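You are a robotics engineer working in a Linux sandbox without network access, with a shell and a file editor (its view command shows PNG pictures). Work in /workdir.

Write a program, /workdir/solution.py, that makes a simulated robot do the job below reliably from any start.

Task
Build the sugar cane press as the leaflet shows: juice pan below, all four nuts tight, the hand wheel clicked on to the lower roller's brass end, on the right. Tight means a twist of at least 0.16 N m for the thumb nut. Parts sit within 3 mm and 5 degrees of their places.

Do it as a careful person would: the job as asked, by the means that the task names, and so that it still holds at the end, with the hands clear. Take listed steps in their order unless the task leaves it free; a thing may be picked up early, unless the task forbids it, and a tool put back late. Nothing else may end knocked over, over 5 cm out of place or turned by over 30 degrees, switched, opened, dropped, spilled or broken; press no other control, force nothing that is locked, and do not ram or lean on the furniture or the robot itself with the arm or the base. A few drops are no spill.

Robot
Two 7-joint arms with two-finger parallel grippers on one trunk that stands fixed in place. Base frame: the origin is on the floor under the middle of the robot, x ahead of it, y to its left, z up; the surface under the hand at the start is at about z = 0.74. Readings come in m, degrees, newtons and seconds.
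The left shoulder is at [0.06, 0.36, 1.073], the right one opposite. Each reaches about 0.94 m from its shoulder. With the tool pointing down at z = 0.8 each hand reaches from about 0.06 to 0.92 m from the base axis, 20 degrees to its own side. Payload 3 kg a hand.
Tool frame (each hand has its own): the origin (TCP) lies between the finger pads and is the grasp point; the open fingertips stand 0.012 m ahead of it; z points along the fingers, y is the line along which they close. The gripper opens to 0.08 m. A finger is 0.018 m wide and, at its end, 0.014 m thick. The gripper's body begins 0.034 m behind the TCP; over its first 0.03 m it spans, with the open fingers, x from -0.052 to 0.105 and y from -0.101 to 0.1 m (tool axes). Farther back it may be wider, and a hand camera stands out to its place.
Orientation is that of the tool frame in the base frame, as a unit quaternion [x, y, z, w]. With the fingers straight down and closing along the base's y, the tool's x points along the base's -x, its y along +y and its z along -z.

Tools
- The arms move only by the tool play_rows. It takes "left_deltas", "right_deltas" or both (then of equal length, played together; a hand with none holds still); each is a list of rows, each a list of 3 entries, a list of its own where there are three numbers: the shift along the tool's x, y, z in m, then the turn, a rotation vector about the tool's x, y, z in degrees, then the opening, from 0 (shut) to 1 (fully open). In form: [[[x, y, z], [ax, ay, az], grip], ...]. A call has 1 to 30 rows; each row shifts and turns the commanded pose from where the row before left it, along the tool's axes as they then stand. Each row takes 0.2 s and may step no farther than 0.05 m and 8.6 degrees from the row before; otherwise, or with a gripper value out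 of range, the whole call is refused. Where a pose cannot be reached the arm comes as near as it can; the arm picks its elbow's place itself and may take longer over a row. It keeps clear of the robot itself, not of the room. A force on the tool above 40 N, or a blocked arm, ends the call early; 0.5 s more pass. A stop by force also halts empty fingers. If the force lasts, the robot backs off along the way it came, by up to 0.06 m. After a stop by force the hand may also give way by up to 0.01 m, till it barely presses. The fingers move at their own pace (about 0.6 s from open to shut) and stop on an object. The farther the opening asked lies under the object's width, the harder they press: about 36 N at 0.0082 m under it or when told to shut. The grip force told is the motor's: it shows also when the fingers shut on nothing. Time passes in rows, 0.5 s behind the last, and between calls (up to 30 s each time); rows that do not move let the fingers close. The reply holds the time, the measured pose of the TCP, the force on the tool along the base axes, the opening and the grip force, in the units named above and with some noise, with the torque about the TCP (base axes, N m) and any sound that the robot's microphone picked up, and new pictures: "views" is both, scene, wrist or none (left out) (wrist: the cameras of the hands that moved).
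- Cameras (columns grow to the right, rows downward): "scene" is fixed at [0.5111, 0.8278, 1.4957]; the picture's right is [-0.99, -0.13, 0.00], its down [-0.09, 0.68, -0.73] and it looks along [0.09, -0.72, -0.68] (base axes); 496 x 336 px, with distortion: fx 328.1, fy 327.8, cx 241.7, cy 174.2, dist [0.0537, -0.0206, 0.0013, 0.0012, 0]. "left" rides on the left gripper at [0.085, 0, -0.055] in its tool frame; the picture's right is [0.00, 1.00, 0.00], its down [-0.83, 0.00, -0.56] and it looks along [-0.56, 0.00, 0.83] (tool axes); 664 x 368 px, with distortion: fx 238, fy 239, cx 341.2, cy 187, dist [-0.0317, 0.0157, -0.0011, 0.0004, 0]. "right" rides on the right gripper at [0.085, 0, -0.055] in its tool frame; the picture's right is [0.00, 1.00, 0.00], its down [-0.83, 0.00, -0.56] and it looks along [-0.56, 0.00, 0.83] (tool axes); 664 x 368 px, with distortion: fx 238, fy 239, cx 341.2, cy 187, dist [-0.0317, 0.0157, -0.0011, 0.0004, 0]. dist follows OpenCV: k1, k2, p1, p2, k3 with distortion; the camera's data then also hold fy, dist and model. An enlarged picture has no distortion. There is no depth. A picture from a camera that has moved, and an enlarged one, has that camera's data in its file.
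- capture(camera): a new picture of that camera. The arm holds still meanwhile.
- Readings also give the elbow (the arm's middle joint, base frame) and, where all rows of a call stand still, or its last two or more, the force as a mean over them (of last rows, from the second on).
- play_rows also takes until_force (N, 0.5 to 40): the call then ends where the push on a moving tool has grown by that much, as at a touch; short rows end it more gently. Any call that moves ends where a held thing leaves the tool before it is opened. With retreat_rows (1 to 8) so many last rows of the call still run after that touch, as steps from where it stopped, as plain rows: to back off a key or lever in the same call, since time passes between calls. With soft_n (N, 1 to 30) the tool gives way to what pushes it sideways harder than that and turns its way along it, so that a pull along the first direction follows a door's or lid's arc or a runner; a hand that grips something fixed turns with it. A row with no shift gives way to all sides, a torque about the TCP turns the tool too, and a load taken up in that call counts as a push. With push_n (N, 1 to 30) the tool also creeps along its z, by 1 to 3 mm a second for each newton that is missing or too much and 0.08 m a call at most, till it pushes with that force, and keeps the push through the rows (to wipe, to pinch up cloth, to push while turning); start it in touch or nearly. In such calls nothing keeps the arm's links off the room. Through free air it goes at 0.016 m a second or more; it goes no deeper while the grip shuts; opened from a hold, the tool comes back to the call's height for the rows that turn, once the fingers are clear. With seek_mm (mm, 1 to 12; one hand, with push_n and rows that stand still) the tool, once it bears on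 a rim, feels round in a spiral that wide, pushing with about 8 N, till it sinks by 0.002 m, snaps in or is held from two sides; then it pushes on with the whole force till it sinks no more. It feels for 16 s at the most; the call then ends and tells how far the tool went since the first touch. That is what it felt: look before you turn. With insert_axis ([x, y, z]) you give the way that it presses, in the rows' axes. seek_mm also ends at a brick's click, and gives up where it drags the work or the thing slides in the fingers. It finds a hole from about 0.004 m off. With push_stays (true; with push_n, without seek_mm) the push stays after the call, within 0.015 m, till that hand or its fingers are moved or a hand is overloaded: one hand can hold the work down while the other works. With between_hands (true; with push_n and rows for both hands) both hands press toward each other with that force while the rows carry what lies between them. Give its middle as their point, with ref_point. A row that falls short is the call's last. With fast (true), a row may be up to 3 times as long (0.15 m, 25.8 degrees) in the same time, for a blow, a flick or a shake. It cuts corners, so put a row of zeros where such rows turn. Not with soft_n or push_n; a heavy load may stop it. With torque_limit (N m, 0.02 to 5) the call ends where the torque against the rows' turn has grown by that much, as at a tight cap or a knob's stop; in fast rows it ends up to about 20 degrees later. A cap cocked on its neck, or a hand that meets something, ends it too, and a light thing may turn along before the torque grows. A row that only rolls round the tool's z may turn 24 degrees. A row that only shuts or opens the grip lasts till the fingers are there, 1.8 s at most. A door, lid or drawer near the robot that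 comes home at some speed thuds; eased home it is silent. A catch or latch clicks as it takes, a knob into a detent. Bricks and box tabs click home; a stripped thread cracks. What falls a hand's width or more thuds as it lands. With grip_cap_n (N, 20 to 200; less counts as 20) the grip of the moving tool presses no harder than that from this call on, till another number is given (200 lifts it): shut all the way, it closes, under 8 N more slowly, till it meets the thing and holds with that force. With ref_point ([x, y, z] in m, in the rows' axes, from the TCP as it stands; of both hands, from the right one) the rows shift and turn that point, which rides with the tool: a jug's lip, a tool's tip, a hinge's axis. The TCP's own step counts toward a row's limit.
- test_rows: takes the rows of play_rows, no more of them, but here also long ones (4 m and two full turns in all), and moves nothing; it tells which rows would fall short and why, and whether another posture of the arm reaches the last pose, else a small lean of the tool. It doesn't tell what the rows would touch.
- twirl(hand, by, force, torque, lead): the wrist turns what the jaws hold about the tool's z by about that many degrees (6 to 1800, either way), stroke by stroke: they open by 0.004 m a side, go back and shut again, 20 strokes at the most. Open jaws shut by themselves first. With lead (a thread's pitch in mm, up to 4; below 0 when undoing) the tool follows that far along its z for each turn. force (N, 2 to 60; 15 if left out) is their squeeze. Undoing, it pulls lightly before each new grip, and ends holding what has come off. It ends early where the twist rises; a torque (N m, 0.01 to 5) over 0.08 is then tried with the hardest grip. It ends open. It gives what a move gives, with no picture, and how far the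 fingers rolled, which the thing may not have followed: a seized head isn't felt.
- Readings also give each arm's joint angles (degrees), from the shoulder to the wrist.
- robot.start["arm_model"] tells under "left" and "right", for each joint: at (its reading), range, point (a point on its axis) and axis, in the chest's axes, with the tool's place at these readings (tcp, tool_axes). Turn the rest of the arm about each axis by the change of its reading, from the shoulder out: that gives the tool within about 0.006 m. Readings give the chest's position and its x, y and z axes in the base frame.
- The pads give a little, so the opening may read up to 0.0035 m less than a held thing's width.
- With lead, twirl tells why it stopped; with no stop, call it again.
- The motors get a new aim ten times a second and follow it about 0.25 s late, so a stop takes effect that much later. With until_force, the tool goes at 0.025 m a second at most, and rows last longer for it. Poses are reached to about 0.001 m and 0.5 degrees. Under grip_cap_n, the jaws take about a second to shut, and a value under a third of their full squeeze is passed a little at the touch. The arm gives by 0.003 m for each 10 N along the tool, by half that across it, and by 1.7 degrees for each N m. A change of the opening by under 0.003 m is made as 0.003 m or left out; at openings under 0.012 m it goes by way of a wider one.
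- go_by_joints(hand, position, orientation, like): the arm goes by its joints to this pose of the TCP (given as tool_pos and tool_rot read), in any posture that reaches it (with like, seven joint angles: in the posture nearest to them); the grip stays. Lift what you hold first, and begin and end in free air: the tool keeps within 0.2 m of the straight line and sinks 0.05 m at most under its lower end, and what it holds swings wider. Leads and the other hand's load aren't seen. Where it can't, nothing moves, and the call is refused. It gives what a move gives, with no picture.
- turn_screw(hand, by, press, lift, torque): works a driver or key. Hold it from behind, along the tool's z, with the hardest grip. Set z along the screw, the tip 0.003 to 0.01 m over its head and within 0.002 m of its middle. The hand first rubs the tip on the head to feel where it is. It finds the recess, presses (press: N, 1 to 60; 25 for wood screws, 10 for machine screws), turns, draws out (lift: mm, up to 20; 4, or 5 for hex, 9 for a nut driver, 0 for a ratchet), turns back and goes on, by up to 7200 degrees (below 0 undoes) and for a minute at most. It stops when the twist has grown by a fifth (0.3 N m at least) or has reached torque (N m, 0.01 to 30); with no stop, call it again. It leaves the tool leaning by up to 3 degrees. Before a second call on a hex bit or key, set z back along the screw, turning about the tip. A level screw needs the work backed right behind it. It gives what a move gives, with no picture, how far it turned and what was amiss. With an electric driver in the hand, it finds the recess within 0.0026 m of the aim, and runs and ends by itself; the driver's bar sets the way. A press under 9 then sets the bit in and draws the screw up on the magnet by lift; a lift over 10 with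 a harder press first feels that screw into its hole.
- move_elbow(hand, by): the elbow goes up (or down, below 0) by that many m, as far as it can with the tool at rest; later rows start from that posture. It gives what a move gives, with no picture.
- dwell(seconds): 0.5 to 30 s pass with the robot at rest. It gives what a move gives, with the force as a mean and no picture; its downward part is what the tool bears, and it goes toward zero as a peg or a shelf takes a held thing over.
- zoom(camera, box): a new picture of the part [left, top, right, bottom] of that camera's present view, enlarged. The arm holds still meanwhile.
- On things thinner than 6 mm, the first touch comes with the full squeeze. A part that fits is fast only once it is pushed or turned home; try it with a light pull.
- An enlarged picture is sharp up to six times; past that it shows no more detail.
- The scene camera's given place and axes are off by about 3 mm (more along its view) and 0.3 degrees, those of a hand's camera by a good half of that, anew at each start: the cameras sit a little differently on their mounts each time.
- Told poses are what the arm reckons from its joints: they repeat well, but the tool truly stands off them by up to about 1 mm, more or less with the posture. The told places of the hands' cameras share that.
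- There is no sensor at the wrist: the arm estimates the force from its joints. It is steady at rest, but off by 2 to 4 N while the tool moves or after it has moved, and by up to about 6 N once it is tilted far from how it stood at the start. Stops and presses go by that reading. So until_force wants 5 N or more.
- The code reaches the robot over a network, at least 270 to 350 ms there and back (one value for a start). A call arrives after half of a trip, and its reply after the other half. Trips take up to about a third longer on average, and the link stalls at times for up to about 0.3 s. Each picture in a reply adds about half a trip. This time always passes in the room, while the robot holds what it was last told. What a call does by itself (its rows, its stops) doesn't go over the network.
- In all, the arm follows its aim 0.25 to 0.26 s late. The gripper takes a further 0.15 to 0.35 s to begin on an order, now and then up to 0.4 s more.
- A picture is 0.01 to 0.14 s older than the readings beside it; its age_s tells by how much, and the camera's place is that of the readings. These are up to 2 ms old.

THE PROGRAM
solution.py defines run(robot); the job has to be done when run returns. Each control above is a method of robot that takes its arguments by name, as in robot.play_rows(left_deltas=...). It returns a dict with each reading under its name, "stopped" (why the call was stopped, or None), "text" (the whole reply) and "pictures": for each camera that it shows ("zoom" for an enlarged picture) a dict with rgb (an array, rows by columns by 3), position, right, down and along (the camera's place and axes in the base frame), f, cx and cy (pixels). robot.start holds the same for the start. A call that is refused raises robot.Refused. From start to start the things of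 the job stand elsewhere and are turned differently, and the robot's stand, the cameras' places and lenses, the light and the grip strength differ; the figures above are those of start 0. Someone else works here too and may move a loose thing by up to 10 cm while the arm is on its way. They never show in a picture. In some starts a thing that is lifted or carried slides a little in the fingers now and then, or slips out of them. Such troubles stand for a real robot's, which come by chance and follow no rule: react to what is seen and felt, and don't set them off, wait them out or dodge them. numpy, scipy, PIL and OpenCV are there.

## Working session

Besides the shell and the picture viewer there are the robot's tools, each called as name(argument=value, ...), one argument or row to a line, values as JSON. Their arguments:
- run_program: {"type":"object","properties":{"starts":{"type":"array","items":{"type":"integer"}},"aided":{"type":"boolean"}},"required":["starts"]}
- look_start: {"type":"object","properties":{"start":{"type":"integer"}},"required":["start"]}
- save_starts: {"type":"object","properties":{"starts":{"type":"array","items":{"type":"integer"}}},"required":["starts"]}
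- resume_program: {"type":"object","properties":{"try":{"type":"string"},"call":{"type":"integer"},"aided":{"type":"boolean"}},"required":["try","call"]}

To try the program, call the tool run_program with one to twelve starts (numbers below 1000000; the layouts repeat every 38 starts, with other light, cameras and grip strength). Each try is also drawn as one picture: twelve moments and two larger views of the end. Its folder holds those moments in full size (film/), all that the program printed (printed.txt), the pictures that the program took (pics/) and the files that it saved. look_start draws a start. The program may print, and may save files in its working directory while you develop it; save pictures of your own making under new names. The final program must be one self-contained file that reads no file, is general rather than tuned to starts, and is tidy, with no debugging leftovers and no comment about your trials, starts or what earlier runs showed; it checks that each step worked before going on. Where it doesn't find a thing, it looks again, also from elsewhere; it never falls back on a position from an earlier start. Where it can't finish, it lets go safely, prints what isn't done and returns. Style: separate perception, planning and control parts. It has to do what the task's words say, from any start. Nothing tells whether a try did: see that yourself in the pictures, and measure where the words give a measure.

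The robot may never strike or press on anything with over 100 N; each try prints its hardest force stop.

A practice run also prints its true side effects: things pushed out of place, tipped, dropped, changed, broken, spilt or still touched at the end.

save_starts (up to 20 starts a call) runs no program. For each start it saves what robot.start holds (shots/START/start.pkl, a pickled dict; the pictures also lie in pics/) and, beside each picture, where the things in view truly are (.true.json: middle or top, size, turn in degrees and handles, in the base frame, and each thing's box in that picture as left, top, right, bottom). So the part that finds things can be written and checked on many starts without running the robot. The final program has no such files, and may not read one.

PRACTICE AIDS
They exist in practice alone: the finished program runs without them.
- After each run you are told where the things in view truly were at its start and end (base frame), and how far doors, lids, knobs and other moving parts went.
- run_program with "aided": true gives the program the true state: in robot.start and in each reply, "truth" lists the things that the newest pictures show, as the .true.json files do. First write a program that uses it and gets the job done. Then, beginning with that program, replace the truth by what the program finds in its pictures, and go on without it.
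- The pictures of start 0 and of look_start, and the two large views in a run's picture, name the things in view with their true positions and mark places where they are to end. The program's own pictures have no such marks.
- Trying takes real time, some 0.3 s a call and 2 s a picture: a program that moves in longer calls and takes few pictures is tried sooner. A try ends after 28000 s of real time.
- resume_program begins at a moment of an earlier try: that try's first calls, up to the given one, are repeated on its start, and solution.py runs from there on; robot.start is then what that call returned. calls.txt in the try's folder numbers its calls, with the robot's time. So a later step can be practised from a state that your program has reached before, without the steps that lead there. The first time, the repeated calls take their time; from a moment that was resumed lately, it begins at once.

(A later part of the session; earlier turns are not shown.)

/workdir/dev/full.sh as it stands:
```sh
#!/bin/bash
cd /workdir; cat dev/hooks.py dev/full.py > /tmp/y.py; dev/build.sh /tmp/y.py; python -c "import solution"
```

```bash
cd /workdir; cat src/e_control.py; cat dev/hooks.py dev/full.py
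```

```text
# ============================================================================
# Control
# ============================================================================

FULL_OPENING = 0.08
TOUCH = 7.0   # newtons at which a careful move stops


class Trouble(Exception):
    """A step went wrong; the job looks again and has another go."""


def rows_through(poses, opening):
    steps = [inverse(last) @ pose for last, pose in zip(poses, poses[1:])]
    grip = float(np.clip(opening / FULL_OPENING, 0, 1))
    return [[step[:3, 3].tolist(), rotation_vector(step).tolist(), grip] for step in steps]


class Hand:
    """Drives one arm with its gripper and its camera."""

    def __init__(self, robot, side, arm):
        self.robot, self.side, self.arm = robot, side, arm
        self.lens = robot.start["pictures"][side]
        self.sounds = ""
        self.read(robot.start)
        self.aim = self.pose            # the pose that the motors were last told
        self.opening = self.width       # as last asked for
        self.load = None
        self.correction = np.eye(4)     # from the camera's told place to its true one
        self.wood = None                # the table's tone in this camera
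        self.frame = None               # the frame's pose as this hand sees it

    def read(self, reply):
        self.pose = shift(*reply[self.side + "_tool_pos"])
        self.pose[:3, :3] = Rotation.from_quat(reply[self.side + "_tool_rot"]).as_matrix()
        self.joints = np.array(reply[self.side + "_joint angles"], float)
        self.force = np.array(reply[self.side + "_force"])
        self.width = reply[self.side + "_grip_width"]
        self.sounds += str(reply.get("heard") or "")
        return reply

    # ---- Moving ----

    def play(self, poses, **options):
        """Goes through the poses; tells why it stopped early, or None."""
        strides = []
        for last, pose in zip([self.aim] + poses, poses):
            count = 1 + int(max(distance(last, pose) / 0.047, swing(last, pose) / 8.3))
            strides += [blend(last, pose, (index + 1) / count) for index in range(count)]
        while strides:
            batch, strides = strides[:30], strides[30:]
            rows = rows_through([self.aim] + batch, self.opening)
            reply = self.read(self.robot.play_rows(**{self.side + "_deltas": rows}, **options))
            if reply["stopped"] or distance(batch[-1], self.pose) > 0.008 or swing(batch[-1], self.pose) > 3:
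                self.aim = self.pose
                return reply["stopped"] or "it fell short"
            # The readings scatter round the aim, so they correct it only by a part.
            self.aim = batch[-1] if strides else blend(batch[-1], self.pose, 0.2)
        return None

    def can_reach(self, poses):
        """Asks the robot whether its arm follows the poses all the way."""
        rows = rows_through([self.aim] + poses[::-1][::len(poses) // 30 + 1][::-1], self.opening)
        return "would fall short" not in self.robot.test_rows(**{self.side + "_deltas": rows})["text"]

    def run_through(self, poses):
        stopped = self.play(poses)
        if stopped:
            raise Trouble(f"the {self.side} hand did not get through: {stopped}")

    def move(self, *poses, stride=0.03):
        """Goes in straight lines from pose to pose, with a halt at each corner."""
        legs = [glide(start, end, stride=stride)[1::2] + [end] for start, end in zip((self.aim,) + poses, poses)]
        self.run_through([pose for leg in legs for pose in leg][:-1])

    def travel(self, pose, room):
        """Goes to a pose round whatever is in the way; tells whether it found a way."""
        ways = routes(self.arm, room, self.joints, self.aim, pose, max(self.width, self.opening), self.load)
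        for poses, _ in itertools.islice(ways, 4):
            if self.can_reach(poses):
                self.run_through(poses[1::2])
                return True
        return False

    def feel(self, pose, force=TOUCH, stride=0.005):
        """Moves slowly toward a pose; tells whether it touched something on the way."""
        return self.play(glide(self.aim, pose, stride=stride)[1::2], until_force=force) is not None

    def nudge(self, step):
        """Shifts the aim by a small step, whether or not the tool can follow; the arm's give makes a force of it."""
        poses = [moved(self.aim, step * part / 3) for part in range(4)]
        reply = self.read(self.robot.play_rows(**{self.side + "_deltas": rows_through(poses, self.opening)}))
        self.aim = self.pose if reply["stopped"] else poses[-1]

    def seek(self, direction, reach):
        """Presses lightly that way and feels round for a hole."""
        rows, axis = rows_through([self.aim] * 6, self.opening), (direction @ self.pose[:3, :3]).tolist()
        self.read(self.robot.play_rows(**{self.side + "_deltas": rows}, push_n=7, seek_mm=1000 * reach, insert_axis=axis))
        self.aim = self.pose

    def set_opening(self, opening):
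        self.opening = opening
        self.play([self.aim])

    def rest(self):
        self.read(self.robot.dwell(seconds=0.5))

    def twirl(self, **options):
        reply = self.read(self.robot.twirl(hand=self.side, **options))
        self.aim, self.opening = self.pose, self.width
        return reply

    # ---- Looking ----

    def view(self, points=None):
        """A picture of all that the camera sees, or an enlarged one round the points."""
        height, width = self.lens["rgb"].shape[:2]
        limits = np.array([0, 0, width, height])
        if points is not None:
            local = carry(inverse(self.pose @ CAMERA), points)
            pixels = local[:, :2] / np.maximum(local[:, 2:], 0.01) * self.lens["f"] + (self.lens["cx"], self.lens["cy"])
            pixels = np.clip(pixels, 0, (width, height))
            middle, half = (pixels.max(axis=0) + pixels.min(axis=0)) / 2, np.maximum(np.ptp(pixels, axis=0) / 2 + 18, 55)
            limits = np.clip(np.concatenate([middle - half, middle + half]), 0, (width, height) * 2)
        picture = self.read(self.robot.zoom(camera=self.side, box=[int(limit) for limit in limits]))["pictures"]["zoom"]
        if self.wood is None:
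            self.wood = table_tone(picture["rgb"])
        return View(picture, self.correction, self.wood, self.width)


# ======================= DEV HOOKS =======================
import pickle, base64, time, copy, traceback
np.set_printoptions(precision=4, suppress=True, linewidth=200)
def P6(pose): return f"{np.round(pose[:3,3]*1e3,1)}mm {np.round(rotation_vector(pose),2)}deg"
def draw(view, solids, pose, name):
    im = view.rgb.copy()
    for V, *_ in solids:
        h = cv2.convexHull(np.clip(view.project(carry(pose, V))[0], -2e4, 2e4).astype(np.float32))
        cv2.polylines(im, [np.round(h * 16).astype(np.int32)], True, (255, 0, 255), 1, cv2.LINE_AA, 4)
    cv2.imwrite(name + '.jpg', im[..., ::-1])
_vi = View.__init__
def _view_init(self, picture, *a):
    _vi(self, picture, *a); self.rgb = picture['rgb']; self.args = a; self.n = Spy.n
View.__init__ = _view_init
class Spy:
    n = 0
    def __init__(s, robot): s.robot = robot; s.start = robot.start; s.log = open('log.txt', 'a'); s.truth = {}; s.last = None
    def __getattr__(s, name):
        f = getattr(s.robot, name)
        def call(**k):
            r = f(**k); s.last = r
            Spy.n += 1
            if name in ('test_rows', 'zoom') and 'short' not in r['text']: return r
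            h = 'left' if ('left_deltas' in k or 'left' in (k.get('hand'), k.get('camera'))) else 'right'
            opts = {a: b for a, b in k.items() if 'deltas' not in a}
            extra = {a: b for a, b in r.items() if not a.startswith(('left_', 'right_', 'chest')) and a not in ('text', 'pictures', 'truth', 'clock', 'stopped') and 'joints allow' not in a}
            print(Spy.n, r.get('clock'), name, h, len(k.get(h + '_deltas', [])), opts, r.get(h + '_tool_pos'), 'F', r.get(h + '_force'), 'M', r.get(h + '_moment'), 'w', r.get(h + '_grip_width'), r.get(h + '_grip_force'),
                  'J', r.get(h + '_joint angles'), r.get('stopped') or '', extra or '', file=s.log, flush=True)
            return r
        return call
KINDS = {k.name: k for k in LOOSE_KINDS}
def dump(job, name):
    st = dict(frame=job.scene.frame, wall=job.scene.wall, fixed=[np.float32(f) for f in job.scene.fixed], ground=np.float32(job.scene.ground), busy=job.busy, leaflet=job.leaflet, n=Spy.n,
              things=[(t.kind.name, t.pose, t.sureness, t.seated) for t in job.scene.things], stands={k.name: np.float32(b) for k, b in job.scene.stands.items()}, arms=job.planner.arms and {s: a.__dict__ for s, a in job.planner.arms.items()},
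              hands={s: {**{k: v for k, v in h.__dict__.items() if k not in ('robot', 'arm', 'load', 'lens')}, 'lens': {k: v for k, v in h.lens.items() if k != 'rgb'},
                         'load': h.load and (h.load.kind.name, h.load.pose)} for s, h in job.hands.items()})
    pickle.dump(st, open(f'state_{Spy.n:03d}_{name}.pkl', 'wb'))
def revive(robot, st):
    job = Job.__new__(Job); job.scene = sc = Scene(); arms = {}
    for s, d in st['arms'].items(): arms[s] = Arm.__new__(Arm); arms[s].__dict__.update(d)
    sc.frame, sc.wall, sc.fixed, sc.ground = st['frame'], st['wall'], [np.float64(f) for f in st['fixed']], np.float64(st['ground'])
    sc.things = [Thing(KINDS[k], *a) for k, *a in st['things']]; sc.stands = {KINDS[k]: np.float64(b) for k, b in st['stands'].items()}
    job.planner = Planner(arms, sc); job.busy, job.leaflet = st['busy'], st['leaflet']; job.hands = {}; Spy.n = st['n']
    for s, d in st['hands'].items():
        h = job.hands[s] = Hand.__new__(Hand); h.__dict__.update(d); h.robot, h.arm = robot, arms[s]; h.sounds = ''
        h.lens = {**d['lens'], 'rgb': np.zeros((368, 664, 3), np.uint8)}
        h.load = d['load'] and Load(KINDS[d['load'][0]], d['load'][1])
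    return job
def say(*a): print(Spy.n, *a); print('#', *a, file=open('log.txt', 'a'))
def note(*a): print('#', Spy.n, *a, file=open('log.txt', 'a'))
def wrapm(cls, name, after=None, before=None):
    f = getattr(cls, name) if isinstance(cls, type) else cls[name]
    def g(*a, **k):
        b = before(*a, **k) if before else None
        r = f(*a, **k)
        if after: after(r, b, *a, **k)
        return r
    if isinstance(cls, type): setattr(cls, name, g)
    else: cls[name] = g
LAST = {}
def watch(job):
    def after_fit(r, b, views, solids, *a, **k): LAST['fit'] = (views, solids, r)
    wrapm(globals(), 'fit', after_fit)
    def after_sight(r, b, job, hand):
        v, solids, res = LAST['fit']; draw(v[0], solids[-3:] if hand.load.kind is WHEEL else solids, res.pose, f'held_{Spy.n:03d}'); old = hand.load.pose
        d = placed(r @ inverse(old), r[:3, 3] - old[:3, 3]); here = (hand.pose @ old)[:3, 3]
        T = sorted(tr(hand.robot.last, hand.load.kind.name), key=lambda t: np.linalg.norm(t[0] - here))[:1]
        pickle.dump(dict(kind=hand.load.kind.name, load=old, pose=hand.pose, truth=T, args=v[0].args, told=v[0].told), open(f'held_{Spy.n:03d}.pkl', 'wb'))
        note('held', hand.load.kind.name, P6(d), {k: round(x, 2) for k, x in res.agreement.items()}, hand.width, 'true', [(np.round((t[0] - here) @ hand.pose[:3, :3] * 1e3, 1).tolist(), t[1], t[2]) for t in T])
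    wrapm(Job, 'sight_load', after_sight)
    def after_cal(r, b, job, hand): note('cal', hand.side, P6(hand.correction), P6(hand.frame), LAST['fit'][2].agreement)
    wrapm(Job, 'calibrate', after_cal)
    def after_survey(r, b, job):
        note('survey', [(t.kind.name[:3], *np.round(t.position[:2], 3).tolist(), round(float(t.sureness), 2)) for t in job.scene.things], 'leaflet', job.leaflet is not None and P6(job.leaflet)); dump(job, 'survey')
    wrapm(Job, 'survey', after_survey)
    wrapm(Job, 'install', lambda r, b, job, kind, seat: (note('installed', r, kind.name, 'cpu', round(time.process_time()), 'true', tr(job.hands['left'].robot.last, kind.name, (job.scene.frame @ seat)[:3, 3]), (job.scene.frame @ seat)[:3, 3]), dump(job, kind.name[:3])))
    wrapm(Job, 'recover', before=lambda job: (note('RECOVER', traceback.format_exc().strip().splitlines()[-1]), dump(job, 'trouble')))
    wrapm(Job, 'take', before=lambda job, t: note('take', t.side, t.thing.kind.name, t.thing.position, 'to', t.put.part[:3, 3], round(t.take.cost, 1), round(t.put.cost, 1)))
    wrapm(Job, 'lower', lambda r, b, job, hand, tool, *a: note('lowered', hand.load.kind.name, np.round((hand.pose - tool)[:3, 3] * 1e3, 1)))
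def tr(r, name='thumb nut', near=None):
    return [(t['centre'], t['yaw'], t['tilt']) for t in r.get('truth', []) if t['name'] == name and (near is None or np.linalg.norm(np.subtract(t['centre'], near)) < 0.04)]
def extra(r): return {a: str(b)[:75] for a, b in r.items() if not a.startswith(('left_', 'right_', 'chest', 'stopped in')) and 'joints allow' not in a and a not in ('text', 'pictures', 'truth') and b is not None}
def state(hand, tag, ref=None):
    say(tag, 'pos', np.round((hand.pose[:3, 3] - (0 if ref is None else ref)) * 1e3, 1), 'F', hand.force, 'M', hand.robot.last.get(hand.side + '_moment'), 'w', hand.width, 'J7', hand.joints[6], extra(hand.robot.last))
_run = run
def run(robot):
    watch(None); _run(Spy(robot))
```

```bash
cd /workdir; cat src/c_perception.py
```

```text
# ============================================================================
# Perception
# ============================================================================

# Colours as (log red/green, log blue/green), reckoned from that of the table.
PALETTE = {"wood": (0.0, 0.0), "grey": (-0.21, 0.38), "green": (-0.72, 0.07), "blue": (-0.58, 0.81),
           "red": (0.72, 0.27), "brass": (0.06, -0.50), "clay": (0.33, 0.03)}


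def tones(rgb):
    """Two colour ratios and the brightness of each pixel, all as logarithms."""
    level = np.log(cv2.GaussianBlur(rgb.astype(np.float32), (0, 0), 0.8) + 4)
    return np.dstack([level[..., 0] - level[..., 1], level[..., 2] - level[..., 1], level[..., 1]])


def table_tone(rgb):
    """The tone of the wooden table in a wide picture; it serves as the white balance."""
    tone = tones(rgb).reshape(-1, 3)
    warmth = tone[:, 0] - tone[:, 1]
    low, high = np.percentile(warmth, [60, 90])
    return np.median(tone[(warmth >= low) & (warmth <= high)], axis=0)


def ramp(values, low, high):
    return np.clip((values - low) / (high - low), 0, 1)


def fill(mask, pixels):
    corners = cv2.convexHull(np.clip(pixels, -2e4, 2e4).astype(np.float32))
    cv2.fillConvexPoly(mask, np.round(corners * 16).astype(np.int32), 1, shift=4)
    return mask


def grown(mask, pixels):
    size = 2 * int(round(pixels)) + 1
    return cv2.dilate(mask, cv2.getStructuringElement(cv2.MORPH_ELLIPSE, (size, size)))


class View:
    """One undistorted picture of a hand's camera, with what hides parts of it."""

    def __init__(self, picture, correction, wood, opening):
        self.focal = picture["f"]
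        self.centre = np.array([picture["cx"], picture["cy"]])
        self.told = shift(*picture["position"])
        axes = np.column_stack([picture["right"], picture["down"], picture["along"]])
        self.told[:3, :3] = Rotation.from_matrix(axes).as_matrix()
        self.pose = self.told @ correction
        self.tool = self.told @ inverse(CAMERA)
        self.tone = tones(picture["rgb"]) - np.float32(wood)
        self.shape = self.tone.shape[:2]
        self.shades = self._shades()
        self.hidden = np.zeros(self.shape, np.uint8)
        for limits in finger_boxes(opening):
            self.hide(carry(self.tool, box(*limits)), 0.001)

    def _shades(self):
        """For each colour, how surely every pixel has it."""
        red, blue, light = (self.tone[..., channel] for channel in range(3))
        near = {name: np.exp(-np.minimum(((red - a) ** 2 + (blue - b) ** 2) / 0.05, 60))
                for name, (a, b) in PALETTE.items()}
        total = sum(near.values())
        shades = {name: value / total for name, value in near.items()}
        weight = cv2.blur(shades["wood"], (121, 121)) + 0.02
        self.light = light - cv2.blur(shades["wood"] * light, (121, 121)) / weight
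        plain = shades["grey"] + shades["wood"]
        shades["white"] = np.maximum(shades["grey"] * ramp(self.light, -0.35, -0.1), plain * ramp(self.light, 0.35, 0.55))
        shades["black"] = np.maximum(shades["grey"] * ramp(-self.light, -0.05, 0.15), plain * ramp(-self.light, 0.6, 0.9))
        glare = ramp(self.light, 0.3, 0.5) * ramp(-blue, -0.3, -0.2)
        shades["brass"] = np.maximum(shades["brass"], glare)
        shades["hole"] = -1.5 * light
        return shades

    def project(self, points, pose=None):
        """Pixels and depths of points given in the base frame."""
        local = carry(inverse(self.pose if pose is None else pose), np.atleast_2d(points))
        depth = np.maximum(local[:, 2], 0.005)
        return local[:, :2] / depth[:, None] * self.focal + self.centre, depth

    def on_level(self, pixels, height):
        """Where the rays through these pixels meet a level plane."""
        flat = (np.atleast_2d(pixels) - self.centre) / self.focal
        rays = np.column_stack([flat, np.ones(len(flat))]) @ self.pose[:3, :3].T
        reach = (height - self.pose[2, 3]) / np.minimum(rays[:, 2], -0.05)
        return self.pose[:3, 3] + rays * reach[:, None]

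    def scale(self, point):
        """Pixels per metre at a point."""
        return self.focal / self.project(point)[1][0]

    def hide(self, corners, margin):
        pixels, depth = self.project(corners)
        if depth.min() > 0.01:
            self.hidden |= grown(fill(np.zeros(self.shape, np.uint8), pixels), margin * self.focal / depth.mean() + 1)

    def shows(self, pixels):
        column, row = np.round(np.clip(pixels, -1e4, 1e4)).astype(int).T
        seen = (column > 2) & (column < self.shape[1] - 3) & (row > 2) & (row < self.shape[0] - 3)
        seen[seen] = self.hidden[row[seen], column[seen]] == 0
        return seen

    def read(self, image, pixels):
        grid = np.float32(pixels).reshape(len(pixels), -1, 2)
        values = cv2.remap(image, grid[..., 0], grid[..., 1], cv2.INTER_LINEAR, borderMode=cv2.BORDER_REPLICATE)
        return values.reshape(np.shape(pixels)[:-1])

    def share(self, shade, points):
        """The mean sureness of a colour over those of the points that are in sight."""
        pixels = self.project(points)[0]
        pixels = pixels[self.shows(pixels)]
        return float(self.read(self.shades[shade], pixels).mean()) if len(pixels) else 0.0


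# ---- Fitting a known shape to the edges in pictures -------------------------

@dataclass
class Edges:
    """Points on a shape's outline, and where a picture shows an edge beside each."""
    points: np.ndarray    # in the shape's own axes
    pixels: np.ndarray
    normals: np.ndarray
    metres: np.ndarray    # the size of a pixel there
    miss: np.ndarray      # pixels from the outline to the edge; infinite where none is seen
    shades: np.ndarray


@dataclass
class Fit:
    pose: np.ndarray
    correction: np.ndarray
    agreement: dict       # per colour: the share of the outline that lies on an edge

    @property
    def score(self):
        return float(np.mean(list(self.agreement.values()))) if self.agreement else 0.0


def trace(view, camera, solids, pose, reach):
    """Searches the picture across the outline of the solids, up to reach metres each way."""
    projected = [view.project(carry(pose, corners), camera) for corners, _ in solids]
    cover = {}
    for (_, shade), (pixels, _) in zip(solids, projected):
        fill(cover.setdefault(shade, np.zeros(view.shape, np.uint8)), pixels)
    pieces = []
    for (corners, shade), (pixels, depth) in zip(solids, projected):
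        first = cv2.convexHull(pixels.astype(np.float32), returnPoints=False)[:, 0]
        second = np.roll(first, -1)
        sides = pixels[second] - pixels[first]
        lengths = np.linalg.norm(sides, axis=1) + 1e-9
        starts = np.concatenate([[0], np.cumsum(lengths)])
        stations = np.arange(1, starts[-1], np.clip(starts[-1] / 60, 1.5, 5))
        side = np.searchsorted(starts, stations, side="right") - 1
        part = (stations - starts[side]) / lengths[side]
        spots = pixels[first[side]] + sides[side] * part[:, None]
        normals = np.column_stack([sides[side, 1], -sides[side, 0]]) / lengths[side, None]
        outside = spots + 2.5 * normals
        keep = view.shows(outside) & view.shows(spots - 2.5 * normals)
        column, row = np.round(outside[keep]).astype(int).T
        keep[keep] = cover[shade][row, column] == 0
        if not keep.any():
            continue
        a, b, part, spots, normals = first[side[keep]], second[side[keep]], part[keep], spots[keep], normals[keep]
        part = part * depth[a] / (part * depth[a] + (1 - part) * depth[b])
        metres = depth.mean() / view.focal
        miss = nearest_edge(view, shade, spots, normals, np.clip(reach / metres, 2.5, 60))
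        pieces.append((corners[a] + (corners[b] - corners[a]) * part[:, None],
                       spots + normals * np.where(np.isfinite(miss), miss, 0)[:, None], normals,
                       np.full(len(spots), metres), miss, np.full(len(spots), shade, "U8")))
    return Edges(*map(np.concatenate, zip(*pieces))) if pieces else None


def nearest_edge(view, shade, spots, normals, reach):
    """How far along each normal the colour falls off most steeply."""
    steps = np.arange(-np.ceil(reach) - 2, np.ceil(reach) + 2.1, 0.5)
    profile = view.read(view.shades[shade], spots[:, None] + normals[:, None] * steps[None, :, None])
    fall, steps = profile[:, :-6] - profile[:, 6:], steps[3:-3]
    best = np.argmax(np.minimum(fall, 0.6 + 0.2 * fall) * np.exp(-0.5 * (steps / reach) ** 2), axis=1)
    peak = fall[np.arange(len(best)), best]
    weight = np.clip(fall - 0.5 * peak[:, None], 0, None) * (np.abs(steps - steps[best, None]) < 3)
    middle = (weight * steps).sum(axis=1) / (weight.sum(axis=1) + 1e-9)
    return np.where(peak > 0.15, middle, np.inf)


def fit(views, solids, pose, freedom, reaches, axes=np.eye(3), camera_freedom=None):
    """Moves a shape till its outline lies on the edges in the views.

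    freedom holds how far it may plausibly shift along and turn about the axes;
    with camera_freedom, the camera's seat on its mount is fitted as well.
    """
    spread = np.concatenate([freedom, np.zeros(6) if camera_freedom is None else camera_freedom])
    free = np.flatnonzero(spread)

    def unpack(values):
        change = np.zeros(12)
        change[free] = values * spread[free]
        result = placed(turn(axes @ change[3:6]) @ pose, pose[:3, 3] + axes @ change[:3])
        return result, shift(*change[6:9]) @ turn(change[9:])

    def traces(values, reach):
        guess, correction = unpack(values)
        found = [(view, trace(view, view.pose @ correction, solids, guess, reach)) for view in views]
        return [(view, edges) for view, edges in found if edges is not None]

    def misses(values, found, reach):
        guess, correction = unpack(values)
        errors = []
        for view, edges in found:
            pixels = view.project(carry(guess, edges.points), view.pose @ correction)[0]
            error = ((pixels - edges.pixels) * edges.normals).sum(axis=1)
            errors.append((error / np.maximum(reach / 3 / edges.metres, 0.5))[np.isfinite(edges.miss)])
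        error = np.concatenate(errors)
        return np.concatenate([0.5 * np.sign(error) * np.sqrt(np.log1p(error ** 2)), values])

    values = np.zeros(len(free))
    for reach in reaches:
        found = traces(values, reach)
        if found:
            values = least_squares(misses, values, args=(found, reach), max_nfev=8).x
    found = [edges for _, edges in traces(values, 0.001)]
    agreement = {}
    if found:
        close = np.concatenate([np.abs(edges.miss) < np.maximum(1.3, 0.0006 / edges.metres) for edges in found])
        shades = np.concatenate([edges.shades for edges in found])
        agreement = {str(shade): float(close[shades == shade].mean()) for shade in np.unique(shades)}
    return Fit(*unpack(values), agreement)


# ---- Searching a picture for parts -------------------------------------------

ON_TABLE = (0.02, 0.02, 0, 0, 0, 15)
UNSEEN = 0.3


def silhouette(view, kind, pose, corner=(0, 0), shape=None, shades=None):
    mask = np.zeros(shape or view.shape, np.uint8)
    for corners, shade in kind.solids:
        if shade in (shades or (kind.shade,)):
            fill(mask, view.project(carry(pose, corners))[0] - corner)
    return mask


def stencil(mask, margin):
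    """Weights that sum to one on a silhouette and to minus one on a band round it."""
    band = grown(mask, margin) - mask
    return np.float32(mask / max(mask.sum(), 1) - band / max(band.sum(), 1))


def seeds(view, kind, shade):
    """Places in the picture where enough of the kind's colour lies together."""
    middle = view.on_level(view.centre, TABLE)[0]
    size = max(kind.size * view.scale(middle), 3.0)
    dense = cv2.blur(shade, (int(size) | 1, int(size) | 1))
    if kind is WHEEL:
        dense = cv2.blur(shade, (int(7 * size) | 1, int(7 * size) | 1)) * 5
    extent = np.ptp(kind.balls[:, :3], axis=0).max() * view.scale(middle)
    places = []
    while len(places) < 14:
        _, peak, _, pixel = cv2.minMaxLoc(dense)
        if peak < 0.45:
            break
        places.append(np.array(pixel, float))
        cv2.circle(dense, pixel, int(max(0.5 * extent, size)), 0, -1)
    return places


def match(view, kind, shade, seed, rests):
    """The best overlap of the kind's silhouette with its colour near a seed, and that pose."""
    extent = np.ptp(kind.balls[:, :3], axis=0).max()
    best = (-1.0, None)
    for rest in rests:
        level = TABLE + rest[2, 3]
        place = view.on_level(seed, level)[0]
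        scale = view.scale(place)
        half, slack = int((0.75 * extent + 0.01) * scale) + 3, int(0.55 * extent * scale) + 2
        span = 2 * (half + slack) + 1
        move = np.float32([[1, 0, half + slack - seed[0]], [0, 1, half + slack - seed[1]]])
        patch = cv2.warpAffine(shade, move, (span, span), borderValue=UNSEEN)
        for heading in np.arange(0, max(kind.period, 1), 10):
            pose = placed(turn(Z, heading) @ rest, place)
            mask = silhouette(view, kind, pose, seed - half, (2 * half + 1,) * 2)
            overlap = cv2.matchTemplate(patch, stencil(mask, max(0.006 * scale, 2)), cv2.TM_CCORR)
            _, score, _, spot = cv2.minMaxLoc(overlap)
            if score > best[0]:
                best = score, placed(pose, view.on_level(seed + spot - slack, level)[0])
    return best


def overlap(view, kind, pose):
    """How well the kind's silhouette at a pose covers its colour and no more, from -1 to 1."""
    shade = np.where(view.hidden, UNSEEN, view.shades[kind.shade])
    margin = np.clip(0.005 * view.scale(pose[:3, 3]), 2, 15)
    return float((stencil(silhouette(view, kind, pose), margin) * shade).sum())


def hole_contrast(view, kind, pose):
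    """How much darker than the face round them the part's holes are, and how light that face is."""
    contrasts, faces = [], []
    for corners, shade in kind.solids:
        if shade == "hole":
            middle = corners.mean(axis=0)
            inner, outer = (view.project(carry(pose, middle + (corners - middle) * size))[0] for size in (0.4, 1.6))
            if view.shows(inner).all():
                faces.append(np.median(view.read(view.light, outer)))
                contrasts.append(faces[-1] - np.mean(view.read(view.light, inner)))
    return (min(contrasts), np.mean(faces)) if contrasts else (0.0, 0.0)


def brass_share(view, kind, pose):
    corners = next(corners for corners, shade in kind.solids if shade == "brass")
    middle = corners.mean(axis=0)
    return view.share("brass", carry(pose, middle + 0.5 * (corners - middle)))


def confirm(view, kind, pose):
    """Fits a part near a pose on the table and checks its telling marks; gives a Thing or None."""
    freedom = {NUT: (0.02, 0.02, 0, 0, 0, 0), WHEEL: (0.02, 0.02, 0, 2, 0, 15)}.get(kind, ON_TABLE)
    pose = fit([view], kind.solids, pose, freedom, (0.008, 0.004, 0.0015), axes=turn(Z, bearing_of(pose[:3, 0]))[:3, :3]).pose
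    sureness = overlap(view, kind, pose)
    if kind in BEARINGS or kind is NUT:
        contrast, face = hole_contrast(view, kind, pose)
        if contrast < 0.15 or (kind is BOTTOM and face < 0.15) or (kind is CLAMP and face > 0.0):
            return None
    if sureness < LEAST_OVERLAP[kind.shade]:
        return None
    steepness = (view.pose[2, 3] - pose[2, 3]) / distance(pose, view.pose)
    return Thing(kind, pose, sureness * in_sight(view, kind, pose) ** 4 * steepness)


def in_sight(view, kind, pose):
    return view.shows(view.project(carry(pose, kind.balls[::3, :3]))[0]).mean()


def identify(view, kind, pose):
    """Tells from the brass on a rough find which roller it is and which way round a part lies."""
    if kind in ROLLERS or kind is WHEEL:
        marked = WHEEL if kind is WHEEL else DRIVE_ROLLER
        pose = fit([view], (WHEEL if kind is WHEEL else PLAIN_ROLLER).solids, pose, ON_TABLE, (0.006, 0.003)).pose
        pose = max((pose, pose @ turn(Z, 180)), key=lambda option: brass_share(view, marked, option))
        if brass_share(view, marked, pose) > 0.3:
            kind = marked
        elif kind is WHEEL:
            pose = max((pose, pose @ turn(Z, 180)), key=lambda option: option[:3, 1] @ (view.pose - option)[:3, 3])
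        elif view.shows(view.project(carry(pose, [(0, side * 0.095, 0) for side in SIDES]))[0]).all():
            kind = PLAIN_ROLLER
        else:
            return None
    return confirm(view, kind, pose)


def is_gone(view, thing):
    """Whether the view shows bare table where the thing was."""
    if in_sight(view, thing.kind, thing.pose) < 0.9:
        return False
    mask = silhouette(view, thing.kind, thing.pose) > 0
    return view.shades["wood"][mask].mean() > 0.75 and view.shades[thing.kind.shade][mask].mean() < 0.2


LEAST_OVERLAP = {"green": 0.4, "grey": 0.5, "white": 0.5, "blue": 0.5, "black": 0.5, "brass": 0.4, "red": 0.35}


def table_mask(view):
    wood = np.uint8(view.shades["wood"] > 0.6)
    wood = cv2.morphologyEx(wood, cv2.MORPH_OPEN, np.ones((9, 9), np.uint8))
    rows, columns = np.nonzero(wood)
    if len(rows) < 100:
        return np.ones(view.shape, np.uint8)
    return grown(fill(np.zeros(view.shape, np.uint8), np.column_stack([columns, rows])), 6)


def search(view, kinds):
    """All parts of these kinds that the view shows."""
    finds = []
    open_ground = table_mask(view) * (1 - view.hidden)
    for kind in kinds:
        if kind is PLAIN_ROLLER and DRIVE_ROLLER in kinds:
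            continue
        shade = np.float32(np.where(view.hidden, UNSEEN, view.shades[kind.shade]))
        rough = [match(view, kind, shade, seed, kind.rests[:1]) for seed in seeds(view, kind, shade * open_ground)]
        for score, pose in sorted(rough, key=lambda option: -option[0]):
            pixel = view.project(pose[:3, 3])[0]
            if score < 0.8 * LEAST_OVERLAP[kind.shade] or not view.shows(pixel)[0]:
                continue
            if not open_ground[int(pixel[0, 1]), int(pixel[0, 0])]:
                continue
            thing = identify(view, kind, pose)
            if thing:
                finds.append(thing)
                covered = silhouette(view, thing.kind, thing.pose, shades=(kind.shade, "brass"))
                open_ground = open_ground * (1 - grown(covered, 4 if kind is WHEEL else 2))
    return finds


def leaflet_foot(view, frame):
    """Points on the line where the leaflet stands on the table behind the frame."""
    paper = np.uint8((view.shades["grey"] > 0.6) & (view.light > -0.1) & (view.hidden == 0))
    size = int(0.008 * view.scale(frame[:3, 3])) | 1
    paper = cv2.morphologyEx(paper, cv2.MORPH_OPEN, np.ones((size, size), np.uint8))
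    count, labels = cv2.connectedComponents(paper)
    best = np.zeros((0, 3))
    for label in range(1, count):
        rows, columns = np.nonzero(labels == label)
        points = view.on_level(np.column_stack([columns, rows]), TABLE)
        near, ahead = points[:, 0].min(), frame[0, 3]
        foot = points[points[:, 0] < near + 0.045]
        if (ahead + 0.12 < near < ahead + 0.32 and len(rows) > len(best) and np.ptp(foot[:, 1]) > 0.17
                and abs(np.median(foot[:, 1]) - frame[1, 3]) < 0.3):
            best = foot
    return best


def locate_leaflet(views, frame):
    """The leaflet's pose, or None where no view shows it."""
    feet = np.vstack([leaflet_foot(view, frame) for view in views])
    if len(feet) == 0:
        return None
    left, right = np.percentile(feet[:, 1], [99.8, 0.2])
    options = [fit(views, LEAFLET.solids, shift(np.percentile(feet[:, 0], 15), middle, TABLE),
                   (0.03, 0.05, 0, 0, 0, 5), (0.03, 0.015, 0.006, 0.003))
               for middle in (left - LEAFLET_WIDTH / 2, right + LEAFLET_WIDTH / 2)]
    return max(options, key=lambda option: option.score).pose


# ---- The table itself ----------------------------------------------------------

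GROUND_STEP = 0.015


def read_ground(views, frame, known):
    """Points of the table that are bare, and balls round whatever stands on it besides the known balls."""
    xs, ys = np.arange(-0.40, 0.30, GROUND_STEP), np.arange(-0.80, 0.80, GROUND_STEP)
    points = frame[:3, 3] * (1, 1, 0) + np.array([(x, y, TABLE) for x in xs for y in ys])
    seen, bare = np.zeros((2, len(points)), bool)
    for view in views:
        pixels = view.project(points)[0]
        wood = view.read(view.shades["wood"], pixels) > 0.5
        covered = np.zeros(view.shape, np.uint8)
        for balls in known:
            fill(covered, view.project(balls[:, :3])[0])
        shown = view.shows(pixels)
        bare |= shown & wood
        seen |= shown & (view.read(grown(covered, 5), pixels) == 0)
    grid = bare.reshape(len(xs), len(ys))
    on_table = np.maximum.accumulate(grid, axis=0)
    strange = np.uint8(seen.reshape(grid.shape) & ~grid & on_table)
    strange = cv2.morphologyEx(strange, cv2.MORPH_OPEN, np.ones((3, 3), np.uint8)).ravel() > 0
    layers = [np.column_stack([points[strange] + Z * height, np.full(strange.sum(), 0.012)]) for height in (0.02, 0.05, 0.08)]
    return points[bare], np.vstack(layers)
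```

```bash
cd /workdir; dev/full.sh; cat dev/all.sh dev/t_plan3.py dev/t_diag.py; cat dev/full.py; nproc; free -m
```

```text
#!/bin/bash
# all.sh script [layouts]
export OMP_NUM_THREADS=1; s=$1; shift; l=(${@:-$(seq 0 37)}); a=(); b=(); for i in "${!l[@]}"; do if ((i%2)); then a+=(${l[i]}); else b+=(${l[i]}); fi; done
(python $s ${a[@]} > /tmp/p0.txt 2>&1 & python $s ${b[@]} > /tmp/p1.txt 2>&1; wait); cat /tmp/p0.txt /tmp/p1.txt
# chained offline planner test
from t_plan2 import *
def parkpose(arm):
    side=np.sign(arm.shoulder[1]); return placed(pointing(-side*45),arm.shoulder+(0.33,side*0.15,0.02))
class Sim:
    def __init__(s,sc,P):
        s.sc,s.P=sc,P; s.post={h:a.reach_afresh(parkpose(a)) for h,a in P.arms.items()}; s.busy=None; s.bad=''
    def go(s,side,pose,op,load=None,without=(),tag=''):
        arm=s.P.arms[side]; p=s.post[side]
        r=next(routes(arm,s.sc.room(*without),p.joints,p.tool,pose,op,load),None)
        if r is None: s.bad+='!'+tag; s.post[side]=arm.reach_afresh(pose)
        else: s.post[side]=r[1]
    def line(s,side,step,tag):
        arm=s.P.arms[side]; p=s.post[side]; t=p.tool
        for pose in glide(t,moved(t,step))+glide(moved(t,step),t):
            q=arm.reach(pose,p.joints)
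            if q is None or np.abs(q.joints-p.joints).max()>25: s.bad+='!'+tag; return
            p=q
        s.post[side]=p
    def do(s,tr,entry):
        s.bad=''; H=HANDLING[tr.thing.kind]
        if s.busy and s.busy!=tr.side: s.go(s.busy,parkpose(s.P.arms[s.busy]),0.04,tag='P')
        s.busy=tr.side
        up=way_up(tr.thing.kind,tr.thing.pose); s.go(tr.side,moved(tr.take.tool,up),H.width+JAW_ROOM,tag="A"); s.line(tr.side,-up,"a")
        s.go(tr.side,moved(tr.put.tool,entry),H.width,tr.load,(tr.thing,),tag='B'); s.line(tr.side,-entry*(1-tr.put.short/np.linalg.norm(entry)),'b')
        return s.bad
if __name__=='__main__':
  for s in map(int,sys.argv[1:]) if sys.argv[1:] else L:
    sc,P=setup(s); line=f'{s:2d} '; t0=time.time(); S=Sim(sc,P)
    for k,H in HANDLING.items():
        for seat in H.seats:
            for i in range(4):
                tr=P.seating(k,seat,S.busy)
                if tr: break
                d=P.detour(k,seat)
                if not d: break
                line+=f'[{d.thing.kind.name[:3]}>{d.side[0]}{S.do(d,Z*HOVER)}]'; d.thing.pose=d.put.part
            if tr is None: t=sc.loose(k)[0]; line+=f'{k.name[:3].upper()}:---- '
            else: t=tr.thing; line+=f'{k.name[:2]}:{tr.side[0]}{tr.cost:.0f}/{angle_between(-Z,tr.put.tool[:3,2]):.0f}{"v%.0f"%(tr.put.short*1e3) if tr.put.short>0.02 else ""}{S.do(tr,H.entry)} '
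            t.pose=sc.frame@seat; t.seated=True
    print(line,round(time.time()-t0),flush=True)
from t_plan3 import *
def diag(sc,P,k,seat,n=6):
    H=HANDLING[k]
    for t in sc.loose(k):
        room=sc.room(t); T=[P.table_stances(room,k,t.pose,g) for g in H.grips]; S=[P.seat_stances(room,k,seat,g) for g in H.grips]
        print('   ',k.name,'rel',(t.position-sc.frame[:3,3])[:2].round(3),'abs',t.position[:2].round(3),'yaw',round(bearing_of(t.pose[:3,0])),'seat',seat[:2,3],
              'takes',[sum(x.side==s for y in T for x in y) for s in P.arms],'puts',[sum(x.side==s for y in S for x in y) for s in P.arms])
        rooms={'frame':sc.fixed[0],'leaf':sc.fixed[1],**{f'st{i}':b for i,b in enumerate(sc.fixed[2:])},**{u.kind.name[:3]+str(i):u.balls() for i,u in enumerate(sc.things) if u is not t}}
        rooms={a:Room(b,9) for a,b in rooms.items()}; out=[]
        for g in [x.pose for x in H.grips]:
            for sy in H.symmetries:
                tool=t.pose@sy@g; ok=[s[0] for s,a in P.arms.items() if a.may_reach(tool) and a.reach_afresh(tool)]
                if not ok: continue
                gs={a:min(r.hand_gap(moved(tool,Z*h),H.width+JAW_ROOM) for h in (0,0.02,0.05,0.075)) for a,r in rooms.items()}
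                bad={a:round(v*1e3,1) for a,v in gs.items() if v<0.003}
                out.append((-min(gs.values())+0.01*len(bad),f"        grip {g[:3,3]} lean {angle_between(-Z,tool[:3,2]):.0f} {ok} {bad if len(bad)<6 else ('table',min(bad.values()))}"))
        for _,l in sorted(out)[:n]: print(l)
if __name__=='__main__':
  for s in map(int,sys.argv[1:]) if sys.argv[1:] else L:
    sc,P=setup(s); busy=None; print(s,sc.frame[:2,3].round(3))
    for k,H in HANDLING.items():
        for seat in H.seats:
            for i in range(3):
                tr=P.seating(k,seat,busy)
                if tr: break
                d=P.detour(k,seat)
                if not d: break
                d.thing.pose=d.put.part
            if tr is None: t=sc.loose(k)[0]; diag(sc,P,k,seat,4 if k is not WHEEL else 0)
            else: t=tr.thing; busy=tr.side
            t.pose=sc.frame@seat; t.seated=True
_run = run
def run(robot):
    watch(None); _run(Spy(robot))
2
               total        used        free      shared  buff/cache   available
Mem:            3984         318        3603          13         282        3666
Swap:              0           0           0
```

```bash
cd /workdir/dev; export OMP_NUM_THREADS=1; (nohup python t_plan3.py > /tmp/plan_all.txt 2>&1 &)
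```

```text
(no output)
```

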